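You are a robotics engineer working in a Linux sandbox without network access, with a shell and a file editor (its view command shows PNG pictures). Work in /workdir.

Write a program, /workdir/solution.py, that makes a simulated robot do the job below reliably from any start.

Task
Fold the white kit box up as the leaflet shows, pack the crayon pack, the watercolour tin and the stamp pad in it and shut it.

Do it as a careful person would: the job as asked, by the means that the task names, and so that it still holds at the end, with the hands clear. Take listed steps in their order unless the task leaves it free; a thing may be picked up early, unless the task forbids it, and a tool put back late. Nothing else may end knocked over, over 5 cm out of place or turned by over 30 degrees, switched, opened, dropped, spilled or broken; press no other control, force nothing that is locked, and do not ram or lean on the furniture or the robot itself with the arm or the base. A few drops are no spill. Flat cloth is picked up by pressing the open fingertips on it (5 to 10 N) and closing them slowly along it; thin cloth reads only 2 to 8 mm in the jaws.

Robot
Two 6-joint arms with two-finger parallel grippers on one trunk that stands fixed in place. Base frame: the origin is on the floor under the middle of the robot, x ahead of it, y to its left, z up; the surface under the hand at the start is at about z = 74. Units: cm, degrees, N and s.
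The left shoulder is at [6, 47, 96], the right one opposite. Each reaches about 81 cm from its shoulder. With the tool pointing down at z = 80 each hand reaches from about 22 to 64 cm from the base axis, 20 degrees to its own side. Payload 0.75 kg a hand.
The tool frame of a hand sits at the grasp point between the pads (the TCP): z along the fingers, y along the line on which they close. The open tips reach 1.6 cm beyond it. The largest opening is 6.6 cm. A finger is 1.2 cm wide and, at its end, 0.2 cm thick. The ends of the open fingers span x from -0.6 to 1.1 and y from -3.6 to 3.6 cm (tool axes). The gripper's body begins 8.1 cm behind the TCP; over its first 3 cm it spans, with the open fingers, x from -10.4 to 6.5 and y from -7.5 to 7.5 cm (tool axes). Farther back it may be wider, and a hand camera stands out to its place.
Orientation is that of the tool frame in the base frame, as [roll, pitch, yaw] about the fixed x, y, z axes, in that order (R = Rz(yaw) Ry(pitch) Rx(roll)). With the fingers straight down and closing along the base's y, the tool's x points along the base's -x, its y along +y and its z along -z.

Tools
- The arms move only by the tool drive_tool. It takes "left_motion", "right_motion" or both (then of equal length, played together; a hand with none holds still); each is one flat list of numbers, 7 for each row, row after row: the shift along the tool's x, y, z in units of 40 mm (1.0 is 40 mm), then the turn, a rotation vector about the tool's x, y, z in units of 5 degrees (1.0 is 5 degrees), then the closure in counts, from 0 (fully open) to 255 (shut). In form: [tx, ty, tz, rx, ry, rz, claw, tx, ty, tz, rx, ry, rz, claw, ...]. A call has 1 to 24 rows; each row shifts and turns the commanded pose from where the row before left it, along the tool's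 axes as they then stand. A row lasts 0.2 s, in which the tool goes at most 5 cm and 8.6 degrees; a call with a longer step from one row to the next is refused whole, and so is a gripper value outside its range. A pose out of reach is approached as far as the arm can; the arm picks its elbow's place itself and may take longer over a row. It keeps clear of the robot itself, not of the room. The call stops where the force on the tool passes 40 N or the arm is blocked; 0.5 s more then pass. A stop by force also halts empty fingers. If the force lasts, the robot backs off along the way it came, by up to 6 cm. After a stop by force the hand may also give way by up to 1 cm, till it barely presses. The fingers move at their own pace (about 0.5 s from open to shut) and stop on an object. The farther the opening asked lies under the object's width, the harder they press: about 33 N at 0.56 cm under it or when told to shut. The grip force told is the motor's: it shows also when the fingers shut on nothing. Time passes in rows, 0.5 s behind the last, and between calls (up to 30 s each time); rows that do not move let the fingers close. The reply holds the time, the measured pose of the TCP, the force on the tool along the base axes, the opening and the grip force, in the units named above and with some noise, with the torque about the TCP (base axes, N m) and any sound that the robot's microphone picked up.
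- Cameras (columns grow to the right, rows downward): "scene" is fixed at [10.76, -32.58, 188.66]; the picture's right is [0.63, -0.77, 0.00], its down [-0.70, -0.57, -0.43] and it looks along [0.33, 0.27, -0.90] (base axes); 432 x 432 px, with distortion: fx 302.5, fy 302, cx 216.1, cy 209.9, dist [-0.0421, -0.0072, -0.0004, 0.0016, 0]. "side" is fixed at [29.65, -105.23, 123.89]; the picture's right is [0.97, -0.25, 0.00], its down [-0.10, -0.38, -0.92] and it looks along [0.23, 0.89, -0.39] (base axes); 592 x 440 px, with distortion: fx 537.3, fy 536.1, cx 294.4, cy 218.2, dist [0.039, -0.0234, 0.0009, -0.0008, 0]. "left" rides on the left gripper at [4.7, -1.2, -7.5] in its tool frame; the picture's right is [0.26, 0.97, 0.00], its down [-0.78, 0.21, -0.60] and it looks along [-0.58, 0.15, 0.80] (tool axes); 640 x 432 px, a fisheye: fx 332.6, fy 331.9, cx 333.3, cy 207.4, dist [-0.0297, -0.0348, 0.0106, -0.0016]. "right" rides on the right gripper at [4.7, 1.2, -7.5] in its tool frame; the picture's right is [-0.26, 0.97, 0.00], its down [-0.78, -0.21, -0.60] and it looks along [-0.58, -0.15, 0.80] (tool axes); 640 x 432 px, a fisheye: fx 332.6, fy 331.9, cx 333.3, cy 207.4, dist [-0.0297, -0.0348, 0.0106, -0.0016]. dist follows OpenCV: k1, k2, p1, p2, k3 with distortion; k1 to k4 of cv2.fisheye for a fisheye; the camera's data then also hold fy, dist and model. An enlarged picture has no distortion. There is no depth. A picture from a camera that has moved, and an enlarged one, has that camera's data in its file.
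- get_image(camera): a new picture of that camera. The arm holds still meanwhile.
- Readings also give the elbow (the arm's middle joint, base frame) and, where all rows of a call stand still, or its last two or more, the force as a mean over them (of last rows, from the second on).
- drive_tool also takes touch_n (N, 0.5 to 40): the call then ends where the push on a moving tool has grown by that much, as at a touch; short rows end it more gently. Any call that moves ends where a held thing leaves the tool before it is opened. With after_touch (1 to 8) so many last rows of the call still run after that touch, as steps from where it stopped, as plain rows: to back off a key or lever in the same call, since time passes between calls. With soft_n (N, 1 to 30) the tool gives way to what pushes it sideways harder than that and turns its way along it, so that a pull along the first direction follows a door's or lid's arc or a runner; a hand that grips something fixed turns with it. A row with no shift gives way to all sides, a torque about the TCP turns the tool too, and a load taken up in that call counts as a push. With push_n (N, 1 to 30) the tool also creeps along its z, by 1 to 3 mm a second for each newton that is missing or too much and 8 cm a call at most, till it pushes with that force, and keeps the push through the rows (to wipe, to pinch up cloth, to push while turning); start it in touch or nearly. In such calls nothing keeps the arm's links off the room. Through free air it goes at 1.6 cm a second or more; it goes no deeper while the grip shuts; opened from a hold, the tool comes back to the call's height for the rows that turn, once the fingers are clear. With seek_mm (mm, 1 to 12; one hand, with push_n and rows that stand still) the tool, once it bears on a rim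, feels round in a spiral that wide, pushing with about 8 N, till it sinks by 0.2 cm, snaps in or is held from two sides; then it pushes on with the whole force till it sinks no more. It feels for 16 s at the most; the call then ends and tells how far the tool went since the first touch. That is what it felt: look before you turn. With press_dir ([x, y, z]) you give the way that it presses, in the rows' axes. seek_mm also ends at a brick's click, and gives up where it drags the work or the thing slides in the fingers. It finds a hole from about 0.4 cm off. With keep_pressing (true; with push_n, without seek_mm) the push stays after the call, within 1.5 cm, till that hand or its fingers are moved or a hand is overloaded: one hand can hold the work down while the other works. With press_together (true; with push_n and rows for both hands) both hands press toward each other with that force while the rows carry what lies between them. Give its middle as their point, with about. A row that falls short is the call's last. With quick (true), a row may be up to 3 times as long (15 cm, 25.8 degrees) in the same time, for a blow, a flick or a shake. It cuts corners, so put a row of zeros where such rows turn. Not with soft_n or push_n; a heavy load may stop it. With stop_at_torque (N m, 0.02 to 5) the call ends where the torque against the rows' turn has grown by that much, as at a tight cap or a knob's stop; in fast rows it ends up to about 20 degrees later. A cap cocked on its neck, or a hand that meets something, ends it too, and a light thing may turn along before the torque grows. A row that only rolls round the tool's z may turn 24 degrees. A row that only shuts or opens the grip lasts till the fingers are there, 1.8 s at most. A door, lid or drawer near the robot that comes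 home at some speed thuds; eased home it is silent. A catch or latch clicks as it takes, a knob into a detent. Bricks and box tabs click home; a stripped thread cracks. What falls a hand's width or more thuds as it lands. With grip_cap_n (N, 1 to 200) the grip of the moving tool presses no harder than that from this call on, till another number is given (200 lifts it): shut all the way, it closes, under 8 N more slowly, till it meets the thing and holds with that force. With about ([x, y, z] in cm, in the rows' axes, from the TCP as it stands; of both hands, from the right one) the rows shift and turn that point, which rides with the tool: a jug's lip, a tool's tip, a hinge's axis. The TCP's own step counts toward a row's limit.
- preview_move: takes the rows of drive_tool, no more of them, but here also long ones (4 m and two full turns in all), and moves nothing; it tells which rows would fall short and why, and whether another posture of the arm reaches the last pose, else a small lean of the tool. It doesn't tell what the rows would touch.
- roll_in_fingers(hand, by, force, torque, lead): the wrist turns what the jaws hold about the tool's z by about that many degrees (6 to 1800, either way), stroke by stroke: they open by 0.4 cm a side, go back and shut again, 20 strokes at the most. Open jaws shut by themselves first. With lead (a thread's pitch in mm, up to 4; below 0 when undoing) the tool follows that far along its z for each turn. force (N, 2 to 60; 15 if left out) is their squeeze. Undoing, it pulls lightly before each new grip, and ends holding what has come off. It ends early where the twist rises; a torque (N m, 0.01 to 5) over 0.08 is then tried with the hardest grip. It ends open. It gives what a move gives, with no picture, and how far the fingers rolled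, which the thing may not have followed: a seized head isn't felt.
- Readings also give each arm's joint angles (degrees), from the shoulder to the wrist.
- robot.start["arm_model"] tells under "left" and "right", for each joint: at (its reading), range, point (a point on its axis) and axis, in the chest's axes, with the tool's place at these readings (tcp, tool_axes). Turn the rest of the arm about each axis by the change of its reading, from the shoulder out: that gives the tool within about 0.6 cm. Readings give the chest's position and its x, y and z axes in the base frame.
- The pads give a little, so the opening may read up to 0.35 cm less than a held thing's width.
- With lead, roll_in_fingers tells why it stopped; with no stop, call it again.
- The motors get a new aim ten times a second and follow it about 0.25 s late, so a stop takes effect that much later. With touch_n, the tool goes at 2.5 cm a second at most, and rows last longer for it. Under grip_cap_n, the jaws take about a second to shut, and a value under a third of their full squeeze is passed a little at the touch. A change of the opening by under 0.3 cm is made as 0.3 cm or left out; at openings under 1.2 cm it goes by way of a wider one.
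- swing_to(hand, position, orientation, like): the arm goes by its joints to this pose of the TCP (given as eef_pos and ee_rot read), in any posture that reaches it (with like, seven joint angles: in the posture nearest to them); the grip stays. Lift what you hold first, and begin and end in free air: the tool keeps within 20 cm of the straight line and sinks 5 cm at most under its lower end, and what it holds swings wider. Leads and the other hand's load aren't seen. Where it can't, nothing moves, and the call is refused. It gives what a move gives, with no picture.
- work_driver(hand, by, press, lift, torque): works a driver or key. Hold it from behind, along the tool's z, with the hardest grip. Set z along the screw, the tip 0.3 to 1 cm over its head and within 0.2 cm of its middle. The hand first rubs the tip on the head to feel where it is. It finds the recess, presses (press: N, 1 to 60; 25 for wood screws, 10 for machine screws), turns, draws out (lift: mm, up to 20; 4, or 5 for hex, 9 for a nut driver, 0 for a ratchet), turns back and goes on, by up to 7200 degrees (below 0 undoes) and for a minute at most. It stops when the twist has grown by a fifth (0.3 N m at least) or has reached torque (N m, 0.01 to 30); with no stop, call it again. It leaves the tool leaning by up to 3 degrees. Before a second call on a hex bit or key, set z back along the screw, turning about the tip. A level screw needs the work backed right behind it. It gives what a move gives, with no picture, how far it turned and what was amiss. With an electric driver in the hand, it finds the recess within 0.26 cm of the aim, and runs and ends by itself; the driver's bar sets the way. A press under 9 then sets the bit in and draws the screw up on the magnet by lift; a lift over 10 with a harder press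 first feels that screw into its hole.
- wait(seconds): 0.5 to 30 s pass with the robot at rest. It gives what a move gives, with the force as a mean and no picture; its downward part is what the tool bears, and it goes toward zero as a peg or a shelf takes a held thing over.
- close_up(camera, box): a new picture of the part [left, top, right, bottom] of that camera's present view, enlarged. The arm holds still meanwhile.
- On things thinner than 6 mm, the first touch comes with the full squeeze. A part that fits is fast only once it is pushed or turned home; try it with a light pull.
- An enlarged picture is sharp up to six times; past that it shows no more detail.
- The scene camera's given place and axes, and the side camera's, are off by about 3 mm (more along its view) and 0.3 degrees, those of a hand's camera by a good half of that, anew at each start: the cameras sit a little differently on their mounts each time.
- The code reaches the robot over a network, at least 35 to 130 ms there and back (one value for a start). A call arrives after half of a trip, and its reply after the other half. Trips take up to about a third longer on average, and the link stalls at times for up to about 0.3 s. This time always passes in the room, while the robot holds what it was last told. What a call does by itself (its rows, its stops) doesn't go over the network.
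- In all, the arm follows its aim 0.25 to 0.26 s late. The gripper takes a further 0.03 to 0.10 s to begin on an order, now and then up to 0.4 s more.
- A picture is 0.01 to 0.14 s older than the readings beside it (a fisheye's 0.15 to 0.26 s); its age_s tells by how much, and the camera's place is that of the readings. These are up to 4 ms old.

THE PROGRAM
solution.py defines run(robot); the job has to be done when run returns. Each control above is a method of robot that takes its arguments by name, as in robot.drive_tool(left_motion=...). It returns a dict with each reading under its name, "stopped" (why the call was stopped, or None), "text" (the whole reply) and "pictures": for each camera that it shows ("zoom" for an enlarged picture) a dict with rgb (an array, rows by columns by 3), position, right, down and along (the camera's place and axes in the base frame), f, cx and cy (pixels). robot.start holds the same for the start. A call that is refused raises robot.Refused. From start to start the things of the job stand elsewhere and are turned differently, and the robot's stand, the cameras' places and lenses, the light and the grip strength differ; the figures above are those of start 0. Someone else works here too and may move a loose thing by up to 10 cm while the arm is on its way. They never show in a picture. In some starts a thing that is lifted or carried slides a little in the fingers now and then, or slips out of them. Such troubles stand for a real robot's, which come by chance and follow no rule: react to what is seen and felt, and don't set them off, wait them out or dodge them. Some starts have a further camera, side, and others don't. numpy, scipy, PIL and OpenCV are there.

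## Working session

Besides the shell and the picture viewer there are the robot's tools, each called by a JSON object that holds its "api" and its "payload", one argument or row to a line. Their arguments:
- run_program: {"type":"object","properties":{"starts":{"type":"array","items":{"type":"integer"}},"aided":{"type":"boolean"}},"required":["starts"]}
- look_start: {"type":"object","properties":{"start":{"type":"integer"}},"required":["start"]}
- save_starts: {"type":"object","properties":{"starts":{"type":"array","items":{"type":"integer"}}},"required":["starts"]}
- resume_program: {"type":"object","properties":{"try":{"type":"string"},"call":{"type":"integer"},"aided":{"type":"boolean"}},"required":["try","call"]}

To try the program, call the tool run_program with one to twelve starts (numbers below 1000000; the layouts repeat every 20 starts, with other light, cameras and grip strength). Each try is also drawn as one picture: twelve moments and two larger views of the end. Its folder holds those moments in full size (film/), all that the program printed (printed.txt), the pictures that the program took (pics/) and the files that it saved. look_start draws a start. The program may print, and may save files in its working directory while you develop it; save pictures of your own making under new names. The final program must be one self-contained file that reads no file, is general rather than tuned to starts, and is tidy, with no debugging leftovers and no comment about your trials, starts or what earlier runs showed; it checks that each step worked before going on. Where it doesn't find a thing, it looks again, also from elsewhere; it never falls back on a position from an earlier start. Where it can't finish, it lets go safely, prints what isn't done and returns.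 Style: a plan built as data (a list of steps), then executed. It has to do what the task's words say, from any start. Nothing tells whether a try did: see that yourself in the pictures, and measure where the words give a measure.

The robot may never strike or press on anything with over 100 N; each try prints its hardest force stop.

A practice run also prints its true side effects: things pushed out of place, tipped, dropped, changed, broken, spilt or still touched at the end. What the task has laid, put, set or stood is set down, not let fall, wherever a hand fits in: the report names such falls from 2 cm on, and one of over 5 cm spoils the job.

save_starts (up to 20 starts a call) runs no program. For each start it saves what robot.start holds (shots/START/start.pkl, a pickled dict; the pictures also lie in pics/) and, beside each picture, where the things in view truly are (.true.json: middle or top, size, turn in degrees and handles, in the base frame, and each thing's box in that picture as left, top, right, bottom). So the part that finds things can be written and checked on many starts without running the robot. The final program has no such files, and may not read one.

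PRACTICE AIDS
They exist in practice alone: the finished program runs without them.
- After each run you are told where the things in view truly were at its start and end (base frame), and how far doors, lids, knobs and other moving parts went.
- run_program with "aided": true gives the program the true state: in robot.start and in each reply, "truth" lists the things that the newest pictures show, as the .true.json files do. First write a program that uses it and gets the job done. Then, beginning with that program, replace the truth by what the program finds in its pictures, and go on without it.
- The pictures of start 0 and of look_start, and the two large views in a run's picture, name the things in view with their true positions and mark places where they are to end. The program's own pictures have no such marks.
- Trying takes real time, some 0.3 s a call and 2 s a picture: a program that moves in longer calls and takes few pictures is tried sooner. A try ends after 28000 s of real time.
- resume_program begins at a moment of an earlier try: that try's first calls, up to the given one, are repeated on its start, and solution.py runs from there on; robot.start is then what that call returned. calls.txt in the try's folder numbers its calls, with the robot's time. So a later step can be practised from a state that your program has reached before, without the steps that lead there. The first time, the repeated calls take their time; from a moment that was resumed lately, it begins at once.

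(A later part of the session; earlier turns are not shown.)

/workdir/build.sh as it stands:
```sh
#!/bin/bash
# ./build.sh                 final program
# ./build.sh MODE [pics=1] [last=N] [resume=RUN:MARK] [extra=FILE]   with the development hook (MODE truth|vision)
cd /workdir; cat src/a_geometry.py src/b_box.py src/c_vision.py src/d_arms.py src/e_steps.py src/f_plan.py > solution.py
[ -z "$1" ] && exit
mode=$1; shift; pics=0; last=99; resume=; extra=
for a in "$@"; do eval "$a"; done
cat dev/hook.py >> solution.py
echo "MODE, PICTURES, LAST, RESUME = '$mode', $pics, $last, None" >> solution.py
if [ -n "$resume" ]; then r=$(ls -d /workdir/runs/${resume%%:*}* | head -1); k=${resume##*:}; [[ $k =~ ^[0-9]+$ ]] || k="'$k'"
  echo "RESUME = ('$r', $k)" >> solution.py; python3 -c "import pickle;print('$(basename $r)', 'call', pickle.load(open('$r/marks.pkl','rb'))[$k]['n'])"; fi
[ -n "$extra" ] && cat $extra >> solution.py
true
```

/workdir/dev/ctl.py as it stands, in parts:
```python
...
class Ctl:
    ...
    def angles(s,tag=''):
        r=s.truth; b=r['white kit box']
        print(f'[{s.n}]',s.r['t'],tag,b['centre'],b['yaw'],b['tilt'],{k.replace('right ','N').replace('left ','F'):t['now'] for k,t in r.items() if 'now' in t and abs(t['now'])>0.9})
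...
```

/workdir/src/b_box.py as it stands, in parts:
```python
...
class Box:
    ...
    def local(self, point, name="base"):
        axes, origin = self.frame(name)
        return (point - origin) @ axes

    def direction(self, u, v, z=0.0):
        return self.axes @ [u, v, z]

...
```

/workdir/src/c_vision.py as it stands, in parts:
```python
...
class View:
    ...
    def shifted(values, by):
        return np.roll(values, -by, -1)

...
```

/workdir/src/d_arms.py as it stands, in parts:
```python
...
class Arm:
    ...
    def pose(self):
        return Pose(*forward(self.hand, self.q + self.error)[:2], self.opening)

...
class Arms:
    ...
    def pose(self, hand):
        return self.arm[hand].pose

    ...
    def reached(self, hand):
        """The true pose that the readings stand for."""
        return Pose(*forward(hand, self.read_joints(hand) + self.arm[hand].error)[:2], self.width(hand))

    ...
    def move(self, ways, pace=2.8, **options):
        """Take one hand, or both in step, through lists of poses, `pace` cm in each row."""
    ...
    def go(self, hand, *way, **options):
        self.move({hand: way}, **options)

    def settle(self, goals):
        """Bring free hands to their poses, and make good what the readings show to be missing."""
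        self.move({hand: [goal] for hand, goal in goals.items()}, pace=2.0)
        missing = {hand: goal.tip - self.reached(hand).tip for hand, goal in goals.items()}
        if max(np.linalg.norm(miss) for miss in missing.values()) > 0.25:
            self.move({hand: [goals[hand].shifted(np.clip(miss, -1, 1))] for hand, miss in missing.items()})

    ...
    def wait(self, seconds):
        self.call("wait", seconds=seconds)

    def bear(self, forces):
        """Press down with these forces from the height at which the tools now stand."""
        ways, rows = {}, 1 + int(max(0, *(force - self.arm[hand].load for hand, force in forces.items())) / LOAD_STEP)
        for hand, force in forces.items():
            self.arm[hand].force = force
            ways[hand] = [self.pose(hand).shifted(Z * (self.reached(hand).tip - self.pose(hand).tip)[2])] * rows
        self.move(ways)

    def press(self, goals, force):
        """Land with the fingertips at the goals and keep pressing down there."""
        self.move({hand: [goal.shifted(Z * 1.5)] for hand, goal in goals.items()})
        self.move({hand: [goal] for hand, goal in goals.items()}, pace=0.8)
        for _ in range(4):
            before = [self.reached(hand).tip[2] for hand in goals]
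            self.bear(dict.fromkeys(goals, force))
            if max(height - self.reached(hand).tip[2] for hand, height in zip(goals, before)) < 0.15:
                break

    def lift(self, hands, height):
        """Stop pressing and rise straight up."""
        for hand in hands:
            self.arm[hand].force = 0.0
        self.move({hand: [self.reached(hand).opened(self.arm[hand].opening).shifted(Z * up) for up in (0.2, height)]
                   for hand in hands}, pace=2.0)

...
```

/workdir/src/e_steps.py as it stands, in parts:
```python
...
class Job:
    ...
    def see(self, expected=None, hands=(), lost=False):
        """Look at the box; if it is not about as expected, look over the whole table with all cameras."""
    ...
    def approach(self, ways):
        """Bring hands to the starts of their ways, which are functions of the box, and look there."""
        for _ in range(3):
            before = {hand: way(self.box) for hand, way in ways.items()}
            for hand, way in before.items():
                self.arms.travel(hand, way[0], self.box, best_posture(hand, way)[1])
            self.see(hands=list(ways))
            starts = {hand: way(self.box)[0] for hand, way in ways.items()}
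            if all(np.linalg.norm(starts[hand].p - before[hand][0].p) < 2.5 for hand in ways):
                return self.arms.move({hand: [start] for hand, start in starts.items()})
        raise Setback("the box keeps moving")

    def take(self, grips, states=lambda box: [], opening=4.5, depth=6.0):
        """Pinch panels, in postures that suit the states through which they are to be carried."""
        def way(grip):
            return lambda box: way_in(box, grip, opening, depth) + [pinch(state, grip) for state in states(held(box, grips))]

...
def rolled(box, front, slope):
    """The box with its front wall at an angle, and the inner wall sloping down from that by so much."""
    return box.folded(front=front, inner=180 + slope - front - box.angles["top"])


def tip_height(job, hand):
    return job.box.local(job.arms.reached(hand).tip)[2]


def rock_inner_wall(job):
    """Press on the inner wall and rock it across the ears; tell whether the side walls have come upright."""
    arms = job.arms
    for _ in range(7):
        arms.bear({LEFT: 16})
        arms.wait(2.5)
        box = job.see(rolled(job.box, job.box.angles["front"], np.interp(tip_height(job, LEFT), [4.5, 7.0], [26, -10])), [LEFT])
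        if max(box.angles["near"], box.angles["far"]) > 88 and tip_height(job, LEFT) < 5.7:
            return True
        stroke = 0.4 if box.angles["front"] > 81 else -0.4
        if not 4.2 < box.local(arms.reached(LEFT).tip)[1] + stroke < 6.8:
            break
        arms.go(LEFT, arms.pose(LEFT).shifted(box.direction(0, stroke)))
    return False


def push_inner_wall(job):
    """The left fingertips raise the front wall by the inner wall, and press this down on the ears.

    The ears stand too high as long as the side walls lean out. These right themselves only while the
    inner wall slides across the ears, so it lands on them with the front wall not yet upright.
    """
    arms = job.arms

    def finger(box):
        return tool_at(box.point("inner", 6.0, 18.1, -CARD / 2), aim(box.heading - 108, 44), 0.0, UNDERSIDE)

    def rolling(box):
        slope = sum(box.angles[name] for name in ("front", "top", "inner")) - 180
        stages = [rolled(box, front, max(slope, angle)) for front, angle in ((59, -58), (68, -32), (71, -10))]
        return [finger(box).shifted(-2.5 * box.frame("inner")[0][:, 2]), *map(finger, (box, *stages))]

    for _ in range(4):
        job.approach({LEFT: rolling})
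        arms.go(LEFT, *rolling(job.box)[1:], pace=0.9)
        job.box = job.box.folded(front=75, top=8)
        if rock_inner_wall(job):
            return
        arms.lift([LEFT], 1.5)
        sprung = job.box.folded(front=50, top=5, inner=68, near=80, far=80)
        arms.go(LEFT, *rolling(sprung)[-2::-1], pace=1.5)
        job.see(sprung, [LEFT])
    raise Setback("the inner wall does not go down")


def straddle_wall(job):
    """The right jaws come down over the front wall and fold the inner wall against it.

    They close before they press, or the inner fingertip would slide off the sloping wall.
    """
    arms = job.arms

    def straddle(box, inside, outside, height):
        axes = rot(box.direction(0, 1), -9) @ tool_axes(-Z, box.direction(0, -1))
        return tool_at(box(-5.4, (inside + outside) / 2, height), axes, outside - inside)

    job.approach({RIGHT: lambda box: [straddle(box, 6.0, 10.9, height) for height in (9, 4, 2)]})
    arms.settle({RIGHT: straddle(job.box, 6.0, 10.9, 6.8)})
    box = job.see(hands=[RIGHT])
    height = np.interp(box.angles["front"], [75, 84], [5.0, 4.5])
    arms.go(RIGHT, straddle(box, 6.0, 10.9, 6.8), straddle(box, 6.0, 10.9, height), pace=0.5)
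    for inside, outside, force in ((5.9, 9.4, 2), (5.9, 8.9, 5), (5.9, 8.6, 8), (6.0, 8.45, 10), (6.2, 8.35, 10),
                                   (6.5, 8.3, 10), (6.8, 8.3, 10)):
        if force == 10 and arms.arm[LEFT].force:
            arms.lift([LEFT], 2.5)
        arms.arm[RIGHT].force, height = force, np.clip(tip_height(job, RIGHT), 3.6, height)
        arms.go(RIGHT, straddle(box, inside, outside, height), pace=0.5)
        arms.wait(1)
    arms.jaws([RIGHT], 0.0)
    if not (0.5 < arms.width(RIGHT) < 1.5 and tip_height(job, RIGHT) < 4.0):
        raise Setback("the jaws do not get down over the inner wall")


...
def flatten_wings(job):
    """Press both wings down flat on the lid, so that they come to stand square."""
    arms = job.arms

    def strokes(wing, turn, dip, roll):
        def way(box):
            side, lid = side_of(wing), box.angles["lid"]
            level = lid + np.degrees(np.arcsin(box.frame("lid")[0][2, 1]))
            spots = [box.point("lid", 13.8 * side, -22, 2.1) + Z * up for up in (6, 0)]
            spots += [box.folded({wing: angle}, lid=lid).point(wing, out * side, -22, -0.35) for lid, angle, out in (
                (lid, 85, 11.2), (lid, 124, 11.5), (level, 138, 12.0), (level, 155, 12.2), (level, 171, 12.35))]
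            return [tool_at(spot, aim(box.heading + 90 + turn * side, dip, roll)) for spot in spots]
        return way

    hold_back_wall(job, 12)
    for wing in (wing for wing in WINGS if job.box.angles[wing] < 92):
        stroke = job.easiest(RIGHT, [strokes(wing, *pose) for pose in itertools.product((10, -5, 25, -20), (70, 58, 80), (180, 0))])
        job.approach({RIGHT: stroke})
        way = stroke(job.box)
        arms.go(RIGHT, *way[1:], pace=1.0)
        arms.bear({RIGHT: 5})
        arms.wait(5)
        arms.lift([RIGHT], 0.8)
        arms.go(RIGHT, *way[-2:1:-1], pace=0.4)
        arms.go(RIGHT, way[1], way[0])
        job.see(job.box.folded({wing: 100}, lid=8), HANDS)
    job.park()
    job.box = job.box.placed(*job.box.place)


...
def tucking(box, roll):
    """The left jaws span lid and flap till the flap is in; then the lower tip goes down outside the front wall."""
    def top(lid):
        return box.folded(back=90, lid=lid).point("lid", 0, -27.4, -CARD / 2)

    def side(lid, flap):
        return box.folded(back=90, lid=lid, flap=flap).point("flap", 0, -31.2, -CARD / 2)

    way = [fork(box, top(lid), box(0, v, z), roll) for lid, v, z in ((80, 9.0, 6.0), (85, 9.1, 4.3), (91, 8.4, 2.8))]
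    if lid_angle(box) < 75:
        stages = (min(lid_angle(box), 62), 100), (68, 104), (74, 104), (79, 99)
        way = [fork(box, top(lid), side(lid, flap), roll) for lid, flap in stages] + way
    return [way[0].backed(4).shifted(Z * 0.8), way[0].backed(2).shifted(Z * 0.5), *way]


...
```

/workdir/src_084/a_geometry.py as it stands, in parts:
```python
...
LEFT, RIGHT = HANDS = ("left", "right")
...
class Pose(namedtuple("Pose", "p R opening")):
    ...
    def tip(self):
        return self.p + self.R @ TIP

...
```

```bash
cd /workdir; cp -r src /workdir/tmp/src_091; python3 - <<'E'
import re
p='src/e_steps.py'; s=open(p).read()
old=s[s.index('def rock_inner_wall'):s.index('def push_inner_wall')]
new='''def rock_inner_wall(job):
    """Press on the inner wall and rock it across the ears; tell whether the side walls have come upright."""
    arms = job.arms
    for _ in range(8):
        arms.bear({LEFT: 16})
        arms.wait(2.5)
        box = job.see(rolled(job.box, job.box.angles["front"], np.interp(tip_height(job, LEFT), [4.5, 7.0], [26, -10])), [LEFT])
        upright = max(box.angles["near"], box.angles["far"]) > 88 and tip_height(job, LEFT) < 5.7
        stroke = 0.4 if box.angles["front"] > 81 else -0.4
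        if upright and box.angles["front"] > 74 or not 4.2 < box.local(arms.reached(LEFT).tip)[1] + stroke < 6.8:
            break
        arms.go(LEFT, arms.pose(LEFT).shifted(box.direction(0, stroke)))
    return upright


'''
s=s.replace(old,new)
old=s[s.index('    job.approach({RIGHT: lambda box: [straddle('):s.index('    for inside, outside, force in')]
new='''    for _ in range(3):
        job.approach({RIGHT: lambda box: [straddle(box, 6.0, 10.9, height) for height in (9, 4, 2)]})
        arms.settle({RIGHT: straddle(job.box, 6.0, 10.9, 6.8)})
        pressing_at, box = tip_height(job, LEFT), job.see(hands=[RIGHT])
        height = np.interp(box.angles["front"], [75, 84], [5.0, 4.5])
        arms.go(RIGHT, straddle(box, 6.0, 10.9, 6.8), straddle(box, 6.0, 10.9, height), pace=0.5)
        if pressing_at - tip_height(job, LEFT) < 0.6:
            break
        # The left fingertips have sunk, so the box has slid from under them since it was seen.
        arms.lift([RIGHT], 4)
'''
s=s.replace(old,new)
s=s.replace("((80, 9.0, 6.0), (85, 9.1, 4.3), (91, 8.4, 2.8))","((80, 9.8, 6.0), (85, 9.8, 4.3), (91, 8.4, 2.8))")
s=s.replace("""        arms.bear({RIGHT: 5})
        arms.wait(5)""","""        arms.sink({RIGHT: 7})
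        arms.wait(5)""")
open(p,'w').write(s)
p='src/d_arms.py'; s=open(p).read()
old=s[s.index('    def press(self'):s.index('    def lift(self')]
new='''    def sink(self, forces):
        """Press down with these forces, following the work as far as it gives way."""
        for _ in range(4):
            before = {hand: self.reached(hand).tip[2] for hand in forces}
            self.bear(forces)
            if max(height - self.reached(hand).tip[2] for hand, height in before.items()) < 0.15:
                break

    def press(self, goals, force):
        """Land with the fingertips at the goals and keep pressing down there."""
        self.move({hand: [goal.shifted(Z * 1.5)] for hand, goal in goals.items()})
        self.move({hand: [goal] for hand, goal in goals.items()}, pace=0.8)
        self.sink(dict.fromkeys(goals, force))

'''
s=s.replace(old,new)
open(p,'w').write(s)
E
grep -n "shut_lid\|~.* go" runs/091_start10/out.txt | head -30; grep "~.* go" runs/091_start3/out.txt; cat src/c_vision.py
```

```text
179:  ~863 go back=85 lid=48 flap=56 NW=96 FW=86 NBE=93 FBE=93 L [ 0.1 13.1 16.6] e [0.2 0.1 0.1] [-0. -0. -6.]
181:  ~873 go back=85 lid=51 flap=93 NW=96 FW=86 NBE=93 FBE=93 L [ 0.1  1.9 15.3] e [ 0.   0.1 -0. ] [1. 1. 6.]
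182:  ~876 go back=86 lid=75 flap=90 NW=96 FW=88 NBE=89 FBE=89 L [0.1 5.2 9.6] e [ 0.2  0.  -0.1] [ 1. -0.  3.]
183:  ~879 go back=86 lid=77 flap=92 NW=96 FW=88 NBE=89 FBE=89 L [0.2 5.4 9. ] e [ 0.2 -0.1  0.7] [ 0.  1. 12.]
184:  ~882 go back=87 lid=83 flap=93 NW=96 FW=88 NBE=89 FBE=89 L [0.1 5.8 7.4] e [ 0.2 -0.1  0.4] [-1.  1.  9.]
185:  ~885 go back=87 lid=83 flap=93 NW=96 FW=88 NBE=89 FBE=89 L [0.1 5.7 7.3] e [ 0.1 -0.1  0.4] [-2.  3. -2.]
186:  ~888 go back=87 lid=84 flap=93 NW=96 FW=88 NBE=89 FBE=89 L [0.3 5.6 7.2] e [ 0.5 -0.5  1.7] [-2.  6. 26.]
192:  ~924 go back=87 lid=84 flap=92 NW=96 FW=88 NBE=89 FBE=89 L [ 0.4 13.4 16.5] e [0.1 0.1 0.2] [-1. -1. -5.]
194:  ~933 go back=87 lid=84 flap=92 NW=96 FW=88 NBE=89 FBE=89 L [0.2 6.8 6.7] e [-0.  -0.1 -0.2] [-5.  5.  2.]
195:  ~936 go back=87 lid=87 flap=91 NW=96 FW=88 NBE=89 FBE=89 L [0.3 7.  5.4] e [ 0.1 -0.1 -0.1] [ 1. -2.  4.]
196:  ~939 go back=88 lid=92 flap=87 NW=96 FW=88 NBE=90 FBE=90 L [0.2 6.8 3.9] e [ 0.   0.1 -0.1] [ 1. -0.  3.]
197:  ~942 go back=88 lid=92 flap=87 NW=96 FW=88 NBE=90 FBE=90 L [0.2 6.8 3.8] e [ 0.   0.1 -0.2] [ 1. -1.  3.]
198:  ~947 go back=90 lid=93 flap=87 NW=96 FW=88 NBE=92 FBE=92 L [0.2 7.  3.2] e [ 0.   0.3 -0.6] [ 3. -2. 10.]
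199:  ~951 go back=88 lid=95 flap=85 NW=96 FW=82 NBE=90 FBE=90 L [ 0.2 10.8  7.9] e [ 0.2 -0.   0.3] [ 6. -4. -5.]
  ~724 go back=87 lid=51 flap=57 NW=95 FW=90 NBE=93 FBE=94 L [-0.1 13.5 17. ] e [0.1 0.1 0.1] [-1.  0. -5.]
  ~733 go back=85 lid=54 flap=82 NW=95 FW=90 NBE=93 FBE=94 L [-0.6  3.  14.1] e [-0.   0.2 -0.1] [1. 1. 4.]
  ~736 go back=85 lid=72 flap=92 NW=95 FW=90 NBE=89 FBE=90 L [-0.5  5.2  9.6] e [ 0.2  0.1 -0. ] [ 2. -1.  3.]
  ~739 go back=86 lid=77 flap=92 NW=95 FW=90 NBE=89 FBE=90 L [-0.5  5.7  8.1] e [ 0.2  0.1 -0.1] [1. 0. 3.]
  ~742 go back=87 lid=81 flap=93 NW=95 FW=90 NBE=89 FBE=90 L [-0.4  5.9  7. ] e [ 0.2 -0.   0. ] [ 2. -1.  4.]
  ~745 go back=87 lid=82 flap=93 NW=95 FW=90 NBE=89 FBE=90 L [-0.5  6.8  7.2] e [ 0.1 -0.1  0.3] [-3.  2. -2.]
  ~748 go back=87 lid=86 flap=92 NW=95 FW=90 NBE=89 FBE=90 L [-0.5  6.9  5.6] e [ 0.1 -0.1  0.1] [ 2. -2.  4.]
  ~751 go back=88 lid=92 flap=88 NW=95 FW=90 NBE=90 FBE=90 L [-0.5  6.6  4. ] e [ 0.1 -0.  -0. ] [ 2. -2.  4.]
  ~754 go back=88 lid=92 flap=88 NW=95 FW=90 NBE=90 FBE=90 L [-0.5  6.6  4. ] e [ 0.1 -0.  -0.1] [ 3. -1.  3.]
  ~759 go back=90 lid=92 flap=88 NW=95 FW=89 NBE=93 FBE=90 L [-0.7  6.9  3.3] e [-0.1  0.3 -0.7] [ 3. -2.  9.]
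  ~763 go back=88 lid=95 flap=85 NW=95 FW=89 NBE=90 FBE=90 L [-0.5 10.5  7.9] e [ 0.2 -0.2  0.2] [ 6. -6. -5.]


# ---------------------------------------------------------------- the eyes
# A state is projected into all pictures, and edges are looked for across each visible stretch of
# its borders. A beam search picks the edges that agree with each other, and so corrects the state,
# the places of the fixed cameras and the readings of the arms together.

FIXED_CAMERAS = ("scene", "side")
CAMERAS = (*FIXED_CAMERAS, *HANDS)
SLOTS = {camera: slice(6 * index, 6 * index + 6) for index, camera in enumerate(CAMERAS)}
# Standard deviations. A fixed camera is off by a shift and a turn, an arm by its six joint angles.
LASTING_ERRORS = np.array([0.3, 0.3, 0.45, 0.3, 0.3, 0.3] * 2 + [0.9, 0.6, 0.6, 2.5, 1.2, 2.5] * 2)
PASSING_ERRORS = np.array([0.02, 0.02, 0.02, 0.02, 0.02, 0.02] * 2 + [0.35, 0.4, 0.35, 0.4, 0.5, 0.5] * 2)
STILL_SPREAD = np.array([1.0, 1.0, 0.4, 2.5, 2.5, 3.0] + [6.0 if crease in ("back", "lid") else 4.0 for crease in CREASES])
MOVED_SPREAD = np.array([1.5, 1.5, 0.8, 4.0, 4.0, 5.0] + [0.5 if crease == "top" else 10.0 for crease in CREASES])
RESTING_SPREAD = np.array([9.0, 9.0, 0.08, 0.3, 0.3, 9.0] + [10.0] * len(CREASES))
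LATCHED_SPREAD = np.array([9.0] * 6 + [0.5 if crease in LATCHED else 10.0 for crease in CREASES])
TIPPED_SPREAD = np.r_[MOVED_SPREAD[:6], np.zeros(len(CREASES))]
GOODS_SPREAD = np.array([1.2, 1.2, 0.2, 1.5, 1.5, 8.0] + [0.01] * 5)
CLOSE_SPREAD = np.array([0.5, 0.5, 0.15, 1.0, 1.0, 3.0] + [0.01] * 5)
HELD_SPREAD = np.array([1.0, 1.0, 0.8, 8.0, 8.0, 4.0] + [0.01] * 5)
EDGE_NOISE = 0.13
TAP, CHOICES, BEAM = 0.1, 6, 40  # spacing of the samples across a border; edges and hypotheses kept
WORK_AREA = ([25, -42, TABLE], [65, 48, TABLE])
Fit = namedtuple("Fit", "state errors covariance score seen found")


def ramp(values, low, high):
    return np.clip((values - low) / (high - low), 0, 1)


def normed(vectors):
    return vectors / np.linalg.norm(vectors, axis=-1, keepdims=True)


def twists(axes, points):
    """The motions of one degree about each of some lines, as a turn and the origin's shift."""
    return np.radians(np.hstack([axes, np.cross(points, axes)]))


def free_twists(point):
    return np.vstack([np.eye(3, 6, 3), twists(np.eye(3), point)])


def state_twists(state):
    creases = [(state.frame(name)[0] @ [*panel.axis, 0], state.point(name, *panel.pivot))
               for name, panel in state.shape.panels.items() if panel.parent]
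    return np.vstack([free_twists(state.middle), twists(*map(np.array, zip(*creases)))])


def joint_twists(hand, q):
    _, axes, wrist, elbow = forward(hand, q)
    level, forearm = rot(Z, MIRROR[hand] * q[0])[:, 1], unit(wrist - elbow)
    pitch = rot(forearm, MIRROR[hand] * q[3]) @ level
    return twists(np.array([Z * MIRROR[hand], level, level, forearm * MIRROR[hand], pitch, axes[:, 2] * MIRROR[hand]]),
                  np.array([SHOULDER[hand], SHOULDER[hand], elbow, wrist, wrist, wrist]))


def robot_solids(arms):
    """Points that span the convex parts of the robot, with some margin."""
    cube = corners(*[[-1, 1]] * 3)
    solids = [np.vstack([along(a, b, 10.0) for a, b in itertools.combinations(corners(*zip(*STAND)), 2)])]
    for hand in HANDS:
        pose, (wrist, elbow) = arms.reached(hand), forward(hand, arms.read_joints(hand))[2:]
        solids += [(part.points[::3, None] + 0.35 * cube).reshape(-1, 3) @ pose.R.T + pose.p
                   for part in hand_solids(hand, round(pose.opening * 4) / 4)]
        for a, b, radius in ((wrist, elbow, 3.5), (elbow, SHOULDER[hand], 4.5), (SHOULDER[hand], SHOULDER[hand] - Z * 9, 8)):
            solids.append((along(a, b, 8.0)[:, None] + radius * cube).reshape(-1, 3))
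    return solids


def pixels(picture, local):
    """Where points, given in a camera's own axes, lie in its picture."""
    if picture.get("model") == "fisheye":
        radius = np.hypot(local[..., 0], local[..., 1]) + 1e-9
        angle = np.minimum(np.arctan2(radius, local[..., 2]), 1.5)
        scale = angle * np.polyval([*picture["dist"][::-1], 1], angle ** 2) / radius
    else:
        scale = 1 / np.maximum(local[..., 2], 1.0)
    return local[..., :2] * scale[..., None] * [picture["f"], picture.get("fy", picture["f"])] + [picture["cx"], picture["cy"]]


def camera_axes(picture):
    return np.column_stack([picture[axis] for axis in ("right", "down", "along")])


class View:
    """One picture, and the place of its camera."""

    def __init__(self, camera, picture, white, arms, errors):
        self.camera, self.picture = camera, picture
        if camera in HANDS:
            self.q, self.tool = arms.read_joints(camera), arms.read_pose(camera)
        self.locate(errors)
        self.rgb = (cv2.GaussianBlur(picture["rgb"].astype(np.float32), (0, 0), 0.7) + 8) / np.float32(white + 8)
        self.light = np.log(self.rgb.mean(2))
        self.blue = cv2.GaussianBlur(np.log(self.rgb[..., 2] / self.rgb[..., 0]), (0, 0), 0.8)
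        near_robot = np.zeros(self.light.shape, np.uint8)
        for points in robot_solids(arms):
            points = points[(points - self.position) @ self.axes[:, 2] > 1]
            if len(points):
                cv2.fillConvexPoly(near_robot, cv2.convexHull(np.int32(self.pixels(points))), 1)
        dark = (self.light < -2.4) | (near_robot > 0) & (self.light < np.where(np.abs(self.blue) < 0.13, -0.65, -1.7))
        dark = cv2.morphologyEx(np.uint8(dark), cv2.MORPH_OPEN, np.ones((5, 5)))
        self.clear = 1 - np.float32(cv2.dilate(dark, np.ones((7, 7))))

    def locate(self, errors):
        error, place, axes = errors[SLOTS[self.camera]], np.array(self.picture["position"]), camera_axes(self.picture)
        if self.camera in HANDS:
            true = Pose(*forward(self.camera, self.q + error)[:2], 0)
            turn = true.R @ self.tool.R.T
            self.position, self.axes = true.p + turn @ (place - self.tool.p), turn @ axes
            self.twists = joint_twists(self.camera, self.q + error)
        else:
            self.position, self.axes = place + error[:3], from_rotvec(np.radians(error[3:])) @ axes
            self.twists = free_twists(self.position)

    def pixels(self, points):
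        return pixels(self.picture, (points - self.position) @ self.axes)

    def look_for(self, hue, box):
        """Map what darkens at the thing's edge, what lies around it (1, the table; -1, other things), what
        looks like it and what is in the clear. Card has no hue; the box may hide a thing that has one."""
        self.screen = hue and box
        if hue is None:
            likeness = ramp(self.light, -0.9, -0.5) * ramp(np.abs(self.blue), 0.16, 0.08)
            maps = self.light, ramp(self.blue, 0.05, 0.2) - ramp(self.blue, -0.25, -0.4), likeness, self.clear
        else:
            hsv = cv2.cvtColor(self.rgb, cv2.COLOR_RGB2HSV)
            likeness = ramp(hsv[..., 1], 0.38, 0.52) * ramp(np.abs(wrap(hsv[..., 0] - hue)), 20, 10) * (self.light > -2.6)
            labels = np.zeros(likeness.shape, np.float32)
            for patch in cv2.findContours(np.uint8(likeness > 0.5), cv2.RETR_EXTERNAL, cv2.CHAIN_APPROX_SIMPLE)[0]:
                cv2.fillConvexPoly(labels, cv2.convexHull(patch), 1)
            likeness = np.maximum(likeness, labels)
            maps = likeness / 2, 1 - likeness, likeness, np.maximum(self.clear, cv2.dilate(likeness, np.ones((5, 5))))
        self.maps = np.float32(np.dstack(maps))

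    def sample(self, points):
        spots = np.float32(self.pixels(points)).reshape(-1, points.shape[-2], 2)
        return np.moveaxis(cv2.remap(self.maps, spots, None, cv2.INTER_LINEAR).reshape(*points.shape[:-1], 4), -1, 0)


def first_hits(state, eye, points):
    """For each panel, where the rays from an eye to some points meet it, as shares of their lengths."""
    axes, origins = map(np.array, zip(*map(state.frame, state.shape.names)))
    eyes, rays = np.einsum("pi,pij->pj", eye - origins, axes)[:, None], (points.reshape(-1, 3) - eye) @ axes
    shares = -eyes[..., 2] / (rays[..., 2] + 1e-9)
    met = state.shape.contain(eyes + shares[..., None] * rays) & (shares > 0)
    return np.where(met, shares, np.inf).reshape(-1, *points.shape[:-1])


Borders = namedtuple("Borders", "owner points across face visible backed")


def visible_borders(state, view, whole=False):
    """The stretches of a state's borders that show as edges in a view."""
    shape = state.shape
    axes, origins = (np.array(part)[shape.owner] for part in zip(*map(state.frame, shape.names)))
    points = shape.stretches @ axes.transpose(0, 2, 1) + origins[:, None]
    outward, normal = np.einsum("sij,sj->si", axes, shape.outward), axes[:, :, 2]
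    sight, tangent = normed(points[:, 2] - view.position), normed(points[:, -1] - points[:, 0])
    across = normed(np.cross(tangent, sight))
    across *= np.sign((across * outward).sum(1))[:, None]
    others = (np.arange(len(shape.names))[:, None] != shape.owner)[..., None]
    hidden = ((first_hits(state, view.position, points - 0.2 * outward[:, None]) < 1) & others).any(0)
    if view.screen:
        hidden |= (first_hits(view.screen, view.position, points - 0.5 * Z - 2.5 * sight[:, None]) < 1).any(0)
    beyond = np.where(others, first_hits(state, view.position, points + 0.25 * across[:, None]), np.inf)
    folded_on = (np.isfinite(beyond) & shape.joined[..., None]).any(0)
    spots, size = view.pixels(points), view.light.shape[::-1]
    visible = ~hidden & ~folded_on & (beyond.min(0) > 0.99) & (whole | ((spots > -40) & (spots < np.add(size, 40))).all(-1))
    keep = (visible.sum(1) >= 2) & (np.abs((tangent * sight).sum(1)) < 0.93)
    # The visible face ends this far from the middle of the card; a negative value leaves the cut in view.
    face = -np.sign((normal * sight).sum(1)) * (normal * across).sum(1)
    face = shape.thickness / 2 * np.where(shape.joined.any(0), 1, face)
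    return Borders(*(part[keep] for part in (shape.owner, points, across, face, visible, np.isfinite(beyond).any(0))))


def edge_evidence(borders, view, reach):
    """How much speaks for each stretch's edge at each offset across it, and how much of the stretch is in the clear."""
    taps = round(reach / TAP) + 8
    offsets = np.abs(borders.face)[:, None] + TAP * np.arange(-taps, taps + 1)
    light, around, _, clear = view.sample(borders.points[:, :, None] + (offsets[..., None] * borders.across[:, None])[:, None])

    def shifted(values, by):
        return np.roll(values, -by, -1)

    outside, foreign = np.maximum(around, 0), np.maximum(-around, 0)
    slope = shifted(light, 1) - shifted(light, -1)
    cut = np.round((borders.face - np.abs(borders.face)) / TAP).astype(int)
    falling = np.take_along_axis(-slope, (np.arange(2 * taps + 1) + cut[:, None])[:, None], -1)
    falling, rising = (np.maximum(step - 0.02, 0) / (np.abs(step) + 0.12) for step in (falling, slope))
    parting = np.clip(shifted(outside, 2) - shifted(outside, -2), 0, 1)
    strength = np.where(borders.backed[..., None], np.where(cut[:, None, None] < 0, 0.6, 0.75) * (falling + rising),
                        0.65 * falling * (1 - shifted(outside, -4)) + 0.55 * parting)
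    clear = clear * borders.visible[..., None]
    strength = (strength * (1 - np.minimum(shifted(foreign, -4), shifted(foreign, -7))) - 0.15) * clear
    slants = [sum(shifted(strength[:, row], round(slant * (row - 2) / 2)) for row in range(5)) - 0.06 * abs(slant)
              for slant in range(-4, 5)]
    return 1.5 * np.max(slants, 0)[:, 8:-8], clear[..., taps].mean(1)


def beam_search(rows, offsets, gains, mean, covariance):
    """The change that best explains the clues. Each has a row that tells how a change moves it, and
    some offsets at which it may lie, with what speaks for each."""
    noises = EDGE_NOISE ** 2 + (0.1 * offsets) ** 2
    means, covariances, scores = mean[None], covariance[None], np.zeros(1)
    for i in np.argsort(-gains[:, 0])[:np.sum(gains[:, 0] > 0.5)]:
        leverage = covariances @ rows[i]
        variance = (leverage @ rows[i])[:, None] + noises[i]
        surprise = offsets[i] - (means @ rows[i])[:, None]
        matched = gains[i] - (surprise ** 2 / variance + np.log(variance / EDGE_NOISE ** 2)) / 2
        foretold = ((matched > 0) & (variance < 2 * noises[i])).any(1)
        options = scores[:, None] + np.c_[matched, np.where(foretold, -np.inf, 0)]
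        best = np.argsort(-options, None)[:BEAM]
        parent, choice = np.unravel_index(best[options.flat[best] > options.max() - 12], options.shape)
        gain = leverage[parent] * np.c_[1 / variance, 0 * scores][parent, choice, None]
        means = means[parent] + gain * np.c_[surprise, 0 * scores][parent, choice, None]
        covariances, scores = covariances[parent] - gain[:, :, None] * leverage[parent, None], options[parent, choice]
    return means[0], covariances[0]


def motion_rows(state, owners, points, directions, camera=None, camera_twists=None):
    """How the state's changes and a camera's errors move points on panels along directions."""
    lines = np.hstack([np.cross(points, directions), directions])
    moved = np.hstack([np.ones((len(owners), 6)), state.shape.carried[owners]])
    errors = np.zeros((len(owners), len(LASTING_ERRORS)))
    if camera:
        errors[:, SLOTS[camera]] = -lines @ camera_twists.T
    return np.hstack([lines @ state_twists(state).T * moved, errors])


def edge_clues(state, view, reach):
    borders = visible_borders(state, view)
    if len(borders.owner):
        evidence = edge_evidence(borders, view, reach)[0]
        peaks = np.where(evidence >= cv2.dilate(evidence, np.ones((1, 5))), evidence, 0)
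        taps = np.argsort(-peaks, 1)[:, :CHOICES]
        yield (motion_rows(state, borders.owner, borders.points[:, 2], borders.across, view.camera, view.twists),
               TAP * (taps - evidence.shape[1] // 2), np.take_along_axis(peaks, taps, 1))


def contact_clues(rows, gaps, gain):
    return rows, np.repeat(gaps[:, None], CHOICES, 1), np.outer(np.full(len(gaps), gain), np.eye(CHOICES)[0])


def table_clues(state):
    """The corners of the base may well lie on the table, where they are close to it."""
    points = np.array([state(*corner) for corner in state.shape.panels["base"].outline])
    return contact_clues(motion_rows(state, [0] * 4, points, np.tile(Z, (4, 1))), TABLE + state.shape.thickness / 2 - points[:, 2], 3.0)


def grip_clues(state, grip, q):
    """A pinched panel lies along the pads."""
    place, axes = forward(grip.hand, q)[:2]
    points, normal = place + np.array([[-2, 0, 1], [2, 0, 1], [0, 0, -1.5]]) @ axes.T, state.frame(grip.panel)[0][:, 2]
    rows = motion_rows(state, [state.shape.names.index(grip.panel)] * 3, points, np.tile(normal, (3, 1)),
                       grip.hand, joint_twists(grip.hand, q))
    return contact_clues(rows, state.local(points, grip.panel)[:, 2], 5.0)


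def fit(start, errors, covariance, views, contacts):
    """Fit a state and the errors of cameras and arms to the views, given the covariance of both."""
    state, now, count = start, errors, len(covariance) - len(errors)
    for reach in (3.5, 1.0):
        clues = contacts(state, now)
        for view in views:
            view.locate(now)
            clues += edge_clues(state, view, reach)
        if not clues:
            return Fit(start, errors, covariance, -np.inf, *np.zeros((2, len(start.shape.names))))
        change, spread = beam_search(*map(np.concatenate, zip(*clues)), np.r_[state.change_to(start), errors - now], covariance)
        state, now = state.changed(change[:count]), now + change[count:]
    tallies = np.zeros((3, len(state.shape.names)))
    for view in views:
        view.locate(now)
        borders = visible_borders(state, view)
        if len(borders.owner):
            evidence, clear = edge_evidence(borders, view, 2 * TAP)
            support, weight = np.maximum(evidence.max(1), 0), clear * np.where(borders.backed.any(1), 0.4, 1)
            for tally, values in zip(tallies, (support - 2.0 * weight, weight, weight * (support > 1.2 * clear))):
                np.add.at(tally, borders.owner, values)
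    return Fit(state, now, spread, tallies[0].sum(), *tallies[1:])


def wanting(result, share, panels=slice(None)):
    """Whether less than this share of the borders in plain view has been found in the pictures."""
    return result.found[panels].sum() < share * result.seen[panels].sum() - 0.5


def likely_places(state, views, middles, headings, count=3):
    """The state moved to those of the given places and headings where it best covers what looks like it."""
    found = []
    for heading in headings:
        turned, scores = state.turned(Z, heading - state.heading, state.middle), 0
        shifts = np.c_[middles - state.middle[:2], np.zeros(len(middles))][:, None]
        inside = turned.points()
        for view in views:
            borders = visible_borders(turned, view, whole=True)
            around = (borders.points[:, 2] + 1.3 * borders.across)[~borders.backed.any(1)]
            scores += view.sample(inside[::len(inside) // 60] + shifts)[2].mean(1) - view.sample(around + shifts)[2].mean(1)
        found.append((scores.max(), turned.changed(np.r_[shifts[scores.argmax(), 0], np.zeros(len(state.angles) + 3)])))
    return [place for _, place in sorted(found, key=lambda option: -option[0])[:count]]


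def grid(low, high, spacing):
    return corners(*(along(a, b, spacing) for a, b in zip(low[:2], high)), [0])[:, :2]


class Eyes:
    """Takes the pictures, and keeps what they have told of the cameras and of the arms."""

    def __init__(self, arms):
        self.arms = arms
        self.fixed = {camera: picture for camera, picture in arms.robot.start["pictures"].items() if camera in FIXED_CAMERAS}
        self.white, self.box = {}, FLAT
        self.errors, self.covariance = np.zeros(len(LASTING_ERRORS)), np.diag(LASTING_ERRORS ** 2)

    def view(self, camera, points, hue):
        if camera in HANDS:
            reply = self.arms.robot.get_image(camera=camera)
        else:
            whole = self.fixed[camera]
            spots = pixels(whole, (points[:, None] + corners(*[[-4, 4]] * 3) - whole["position"]) @ camera_axes(whole))
            window = np.clip([spots.min((0, 1)), spots.max((0, 1))], 0, whole["rgb"].shape[1::-1])
            reply = self.arms.robot.close_up(camera=camera, box=np.int32(window).ravel().tolist())
        picture = next(iter(reply["pictures"].values()))
        if camera not in self.white:
            colours = picture["rgb"].reshape(-1, 3)
            self.white[camera] = np.median(colours[colours.sum(1) >= np.percentile(colours.sum(1), 80)], 0)
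        view = View(camera, picture, self.white[camera], self.arms, self.errors)
        view.look_for(hue, self.box)
        return view

    def views(self, points, hands, hue=None):
        """With one fixed camera alone, both hands' cameras have to give the depth."""
        return [self.view(camera, points, hue) for camera in (*self.fixed, *(hands if len(self.fixed) > 1 else HANDS))]

    def fit(self, start, spread, views, contacts=lambda state, errors: []):
        covariance = np.diag(np.r_[spread, PASSING_ERRORS] ** 2)
        covariance[len(spread):, len(spread):] += self.covariance
        return fit(start, self.errors, covariance, views, contacts)

    def learn(self, result):
        """Keep the lasting part of the fitted errors, and tell the arms all of theirs."""
        count = len(self.errors)
        prior = self.covariance + np.diag(PASSING_ERRORS ** 2)
        gain = self.covariance @ np.linalg.inv(prior)
        self.errors = self.errors + gain @ (result.errors - self.errors)
        self.covariance = self.covariance - gain @ (prior - result.covariance[-count:, -count:]) @ gain.T
        self.covariance += np.diag(LASTING_ERRORS / 40) ** 2
        for hand in HANDS:
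            self.arms.arm[hand].error = result.errors[SLOTS[hand]]

    def fit_box(self, expected, spread, views, grips, lost):
        """The best fit; where parts of it find no edges, other places and angles are tried as well."""
        def contacts(state, errors):
            return [table_clues(state), *(grip_clues(state, grip, self.arms.read_joints(grip.hand) + errors[SLOTS[grip.hand]])
                                          for grip in grips)]

        def better(starts, spread=spread):
            return max([best, *(self.fit(start, spread, views, contacts) for start in starts)], key=merit)

        def merit(result):
            return result.score - 2.5 * np.log1p((expected.change_to(result.state) / spread) ** 2).sum()

        def swung():
            return (best.state.folded(back=back, lid=lid) for back in (15, 40, 65, 90) for lid in (10, 35, 60, 90))

        best = self.fit(expected, spread, views, contacts)
        if lost or wanting(best, 0.7):
            middles = grid(*(WORK_AREA if lost else (expected.middle - 13.5, expected.middle + 13.5)), 1.5)
            headings = expected.heading + (np.arange(-180, 180, 6) if lost else np.arange(-42, 43, 6))
            best = better(likely_places(expected, views[:len(self.fixed)], middles, headings))
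        if expected.latched and wanting(best, 0.75, BLANK.carried[:, CREASES.index("back")]):
            best = better(swung())
        if wanting(best, 0.8):
            best = better((tipped_back(best.state, by) for by in (-15, 0, 15, 30)), np.maximum(spread, TIPPED_SPREAD))
        for index, crease in enumerate(CREASES):
            if spread[6 + index] > 1 and wanting(best, 0.65, BLANK.carried[:, index]):
                best = better(best.state.folded({crease: angle}) for angle in range(0, 125, 18))
        return best

    def find_box(self, expected, hands=(), grips=(), lost=False):
        """The box's state near the one expected, or anywhere if it is lost; None if nothing fits."""
        spread = np.minimum(STILL_SPREAD + 0.3 * np.abs(self.box.change_to(expected)), MOVED_SPREAD)
        if expected.latched:
            expected, spread = expected.folded(LATCHED), np.minimum(spread, LATCHED_SPREAD)
        if not grips and expected.tilt < 4:
            expected, spread = expected.placed(*expected.place), np.minimum(spread, RESTING_SPREAD)
        views = self.views(corners(*zip(*WORK_AREA)) if lost else expected.points(), hands)
        best = self.fit_box(expected, spread, views, grips, lost)
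        self.last = best, views
        if wanting(best, 0.6) or best.found.sum() < 10:
            return None
        self.learn(best)
        # An angle that the pictures hardly tell keeps its value, so that it cannot creep from look to look.
        change, doubt = expected.change_to(best.state), np.sqrt(np.diag(best.covariance))[:len(spread)]
        change[6:] *= (np.abs(change) > 2 * doubt ** 2 / spread)[6:]
        self.box = expected.changed(change)
        return self.box

    def find_goods(self, goods, expected=None, spread=GOODS_SPREAD):
        """The state of one of the goods, near the one expected or anywhere on the table; None if nothing fits."""
        views = self.views(expected.points() if expected else corners(*zip(*WORK_AREA)), [LEFT], goods.hue)
        starts = [expected] if expected else likely_places(
            block(goods).placed(0, 0, 0, 0.3), views, grid(*WORK_AREA, 1.5), np.arange(-180, 0, 15))
        best = max((self.fit(start, spread, views) for start in starts), key=lambda result: result.score)
        self.last = best, views
        if wanting(best, 0.6 if expected else 0.45) or best.found.sum() < 4:
            return None
        if expected:
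            self.learn(best)
        return best.state
```

```bash
cd /workdir; ./build.sh vision && python3 dev/dry2.py 2 2>&1 | tail -5; ./build.sh vision pics=1 extra=dev/peek.py; cat dev/hook.py | head -120
```

```text
   -> [38.5  2.  74.1] th 2 up [0. 0.] front=90 top=82 inner=97 back=14 lid=8 flap=67 near=89 NFE=90 NBE=92 NW=100 far=89 FFE=90 FBE=92 FW=100 880
== shut the lid
   -> [38.5  2.  74.1] th 2 up [0. 0.] front=90 top=82 inner=97 back=88 lid=93 flap=87 near=89 NFE=90 NBE=92 NW=100 far=89 FFE=90 FBE=92 FW=100 958
END [38.5  2.  74.1] th 2 up [0. 0.] front=90 top=82 inner=97 back=88 lid=93 flap=87 near=89 NFE=90 NBE=92 NW=100 far=89 FFE=90 FBE=92 FW=100 real 10



# ================================================================ development hook
import sys, pickle, traceback, os, time
np.set_printoptions(suppress=True, linewidth=200, precision=2)
TRUTH = {'right side': ('near', (-12.06, 0), (-9.4, 0)), 'left side': ('far', (12.06, 0), (9.4, 0)),
         'right front ear': ('near front ear', (-12.05, 10.76), (-12.12, 7.82)), 'right back ear': ('near back ear', (-12.05, -10.76), (-12.12, -7.82)),
         'left front ear': ('far front ear', (12.05, 10.76), (12.12, 7.82)), 'left back ear': ('far back ear', (12.05, -10.76), (12.12, -7.82)),
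         'front wall': ('front', (0, 10.82), (0, 8.15)), 'wall top': ('top', (0, 13.8), (0, 13.46)), 'inner wall': ('inner', (0, 16.74), (0, 14.12)),
         'back wall': ('back', (0, -10.82), (0, -8.15)), 'lid': ('lid', (0, -21.14), (0, -13.47)),
         'right lid wing': ('near wing', (-11, -21.47), (-8.95, -21.15)), 'left lid wing': ('far wing', (11, -21.47), (8.95, -21.15))}
SHORT = {n: ''.join(w[0] for w in n.split()).upper() if ' ' in n else n for n in CREASES}


def from_truth(truth, fresh, expected=None):
    a = {**(expected.angles if expected else {}), **{(TRUTH[n][0] if n in TRUTH else 'flap'): t['now'] for n, t in truth.items() if 'now' in t and n in fresh}}
    m = Box([0, 0, 0], np.eye(3), a); A = []; B = []
    def chain(k): return k == 'base' or (any(TRUTH.get(n, [0])[0] == k for n in fresh) and chain(BLANK.panels[k].parent))
    for n in fresh:
        t = truth[n]
        if n == 'white kit box' and 'centre' in t and t.get('size', [0, 0, 0])[2] < 0.5: A.append(np.zeros(3)); B.append(t['centre'])
        if n in TRUTH:
            k, ce, pv = TRUTH[n]
            if chain(BLANK.panels[k].parent) and 'pivot' in t: A.append(m.point(k, *pv)); B.append(t['pivot'])
            if chain(k) and 'centre' in t: A.append(m.point(k, *ce)); B.append(t['centre'])
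    if len(A) < 3: return None
    A = np.array(A); B = np.array(B, float)
    R = Rotation.align_vectors(B - B.mean(0), A - A.mean(0))[0].as_matrix()
    return Box(B.mean(0) - R @ A.mean(0), R, a)


def brief(b, o=None):
    return (f"{np.round(b.middle, 1)} th {b.heading:.0f} up {np.round(np.degrees(np.arcsin(b.axes[2, :2])))} "
            + ' '.join(f'{SHORT[k]}={v:.0f}' for k, v in b.angles.items() if abs(v - (o.angles[k] if o else 0)) > 1.9))


class Spy:
    """counts calls and gathers the truth"""
    def __init__(s, robot):
        s.robot, s.start, s.Refused = robot, robot.start, robot.Refused
        s.n, s.truth, s.fresh, s.shots, s.t = 0, {}, [], [], 0
    def __getattr__(s, tool):
        def call(**k):
            try: r = getattr(s.robot, tool)(**k)
            except s.Refused as e: print('  REFUSED', tool, str(e)[:200]); raise
            s.n += 1; s.t = r.get('t', s.t)
            if tool in ('get_image', 'close_up'):
                p = dict(next(iter(r['pictures'].values()))); name = f"v{s.n:04d}_{k['camera']}.png"
                if PICTURES: cv2.imwrite(name, p['rgb'][..., ::-1])
                p['rgb'] = name; s.shots.append((k['camera'], p, k.get('box')))
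                for t in r.get('truth') or []:
                    n = t['name'].replace('white kit box ', ''); s.truth[n] = t
                    if n not in s.fresh: s.fresh.append(n)
            else:
                s.fresh, s.shots = [], []
                extra = [l for l in r['text'].split('\n') if not re.match(r'(t:|left_|right_|chest|left joints|right joints|stops so far|$)', l)]
                if extra: print(f'  [{s.n}] TXT', ' | '.join(extra)[:200])
            return r
        return call


def hands_line(job, box):
    out = ''
    for h in HANDS:
        r = job.arms.reached(h)
        if hand_gap(h, r, box.points()) < 1.5:
            out += f" | {h[0].upper()} {np.round(box.local(r.tip), 1)} e{np.round(box.axes.T @ (r.tip - job.arms.pose(h).tip), 1)} F{np.round(box.axes.T @ job.arms.readings[h + '_force']).astype(int)} w{job.arms.width(h)}"
    return out


LOG = []
_see = Job.see


def shoot(job, box, hands):
    for cam in ('scene', 'side'):
        c = job.arms.robot.cams.get(cam)
        if c is None: continue
        P = box.points() if box else np.array([[25, -40, 74], [65, 20, 74], [25, 40, 74], [65, -40, 74.]])
        d = P - c['position']; q = np.c_[d @ c['right'], d @ c['down']] / (d @ c['along'])[:, None] * c['f'] + [c['cx'], c['cy']]
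        m = 5 * c['f'] / (d @ c['along']).mean(); H, W = c['rgb'].shape[:2]
        lo, hi = np.clip(q.min(0) - m, 0, [W, H]), np.clip(q.max(0) + m, 0, [W, H])
        job.arms.robot.close_up(camera=cam, box=[int(x) for x in (*lo, *hi)])
    for h in hands: job.arms.robot.get_image(camera=h)


def entry(job, **more):
    spy = job.arms.robot
    LOG.append(dict(n=spy.n, step=STATE['step'], shots=list(spy.shots), truth=dict(spy.truth), fresh=list(spy.fresh), joints={h: job.arms.read_joints(h) for h in HANDS},
                    error={h: job.arms.arm[h].error.copy() for h in HANDS}, grips=[tuple(g) for g in job.grips.values()],
                    readings={k: v for k, v in job.arms.readings.items() if k not in ('pictures', 'truth', 'arm_model')}, **more))
    spy.shots = []


plain = lambda b: b and (b.middle, b.axes, b.angles)
SHOWN = [None]


def dev_see(job, expected=None, hands=(), lost=False):
    spy = job.arms.robot; expected = expected or job.box
    if type(spy.robot).__name__ == 'Fake':
        job.box = spy.robot.see(expected, lost, job); return job.box
    failure, before = None, freeze({k: v for k, v in vars(job.eyes).items() if k in ('errors', 'covariance', 'box', 'white')})
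    try: _see(job, expected, hands, lost)
    except Setback as e: failure = e
    true = from_truth(spy.truth, spy.fresh, job.box) if spy.truth else None
    if MODE == 'truth' and true: job.box, failure = true, None
    caller = sys._getframe(1).f_code.co_name; shown = true or job.box; F = job.eyes.last[0]
    line = f'[{spy.n}] {spy.t:.0f}s {caller}: {brief(shown, SHOWN[0])}{hands_line(job, job.box)}'
    if true:
        bad = {SHORT[k]: round(job.box.angles[k] - v) for k, v in true.angles.items() if abs(job.box.angles[k] - v) > 6}
        off, turn = job.box.middle - true.middle, angle_between(job.box.axes, true.axes)
        if bad or np.linalg.norm(off) > 0.9 or turn > 3: line += f" ## off {np.round(off, 1)} {turn:.0f}d {' '.join(f'{k}{v:+d}' for k, v in bad.items())}"
    if failure or F.found.sum() < 0.72 * F.seen.sum(): line += f" ## {'LOST' if failure else 'weak'} {F.found.sum():.0f}/{F.seen.sum():.0f}"
    print(line, flush=True); SHOWN[0] = shown
    entry(job, caller=caller, hands=list(hands), lost=lost, true=plain(true), expected=plain(expected), found=plain(job.box), eyes=before)
    if failure: raise failure
    return job.box
```

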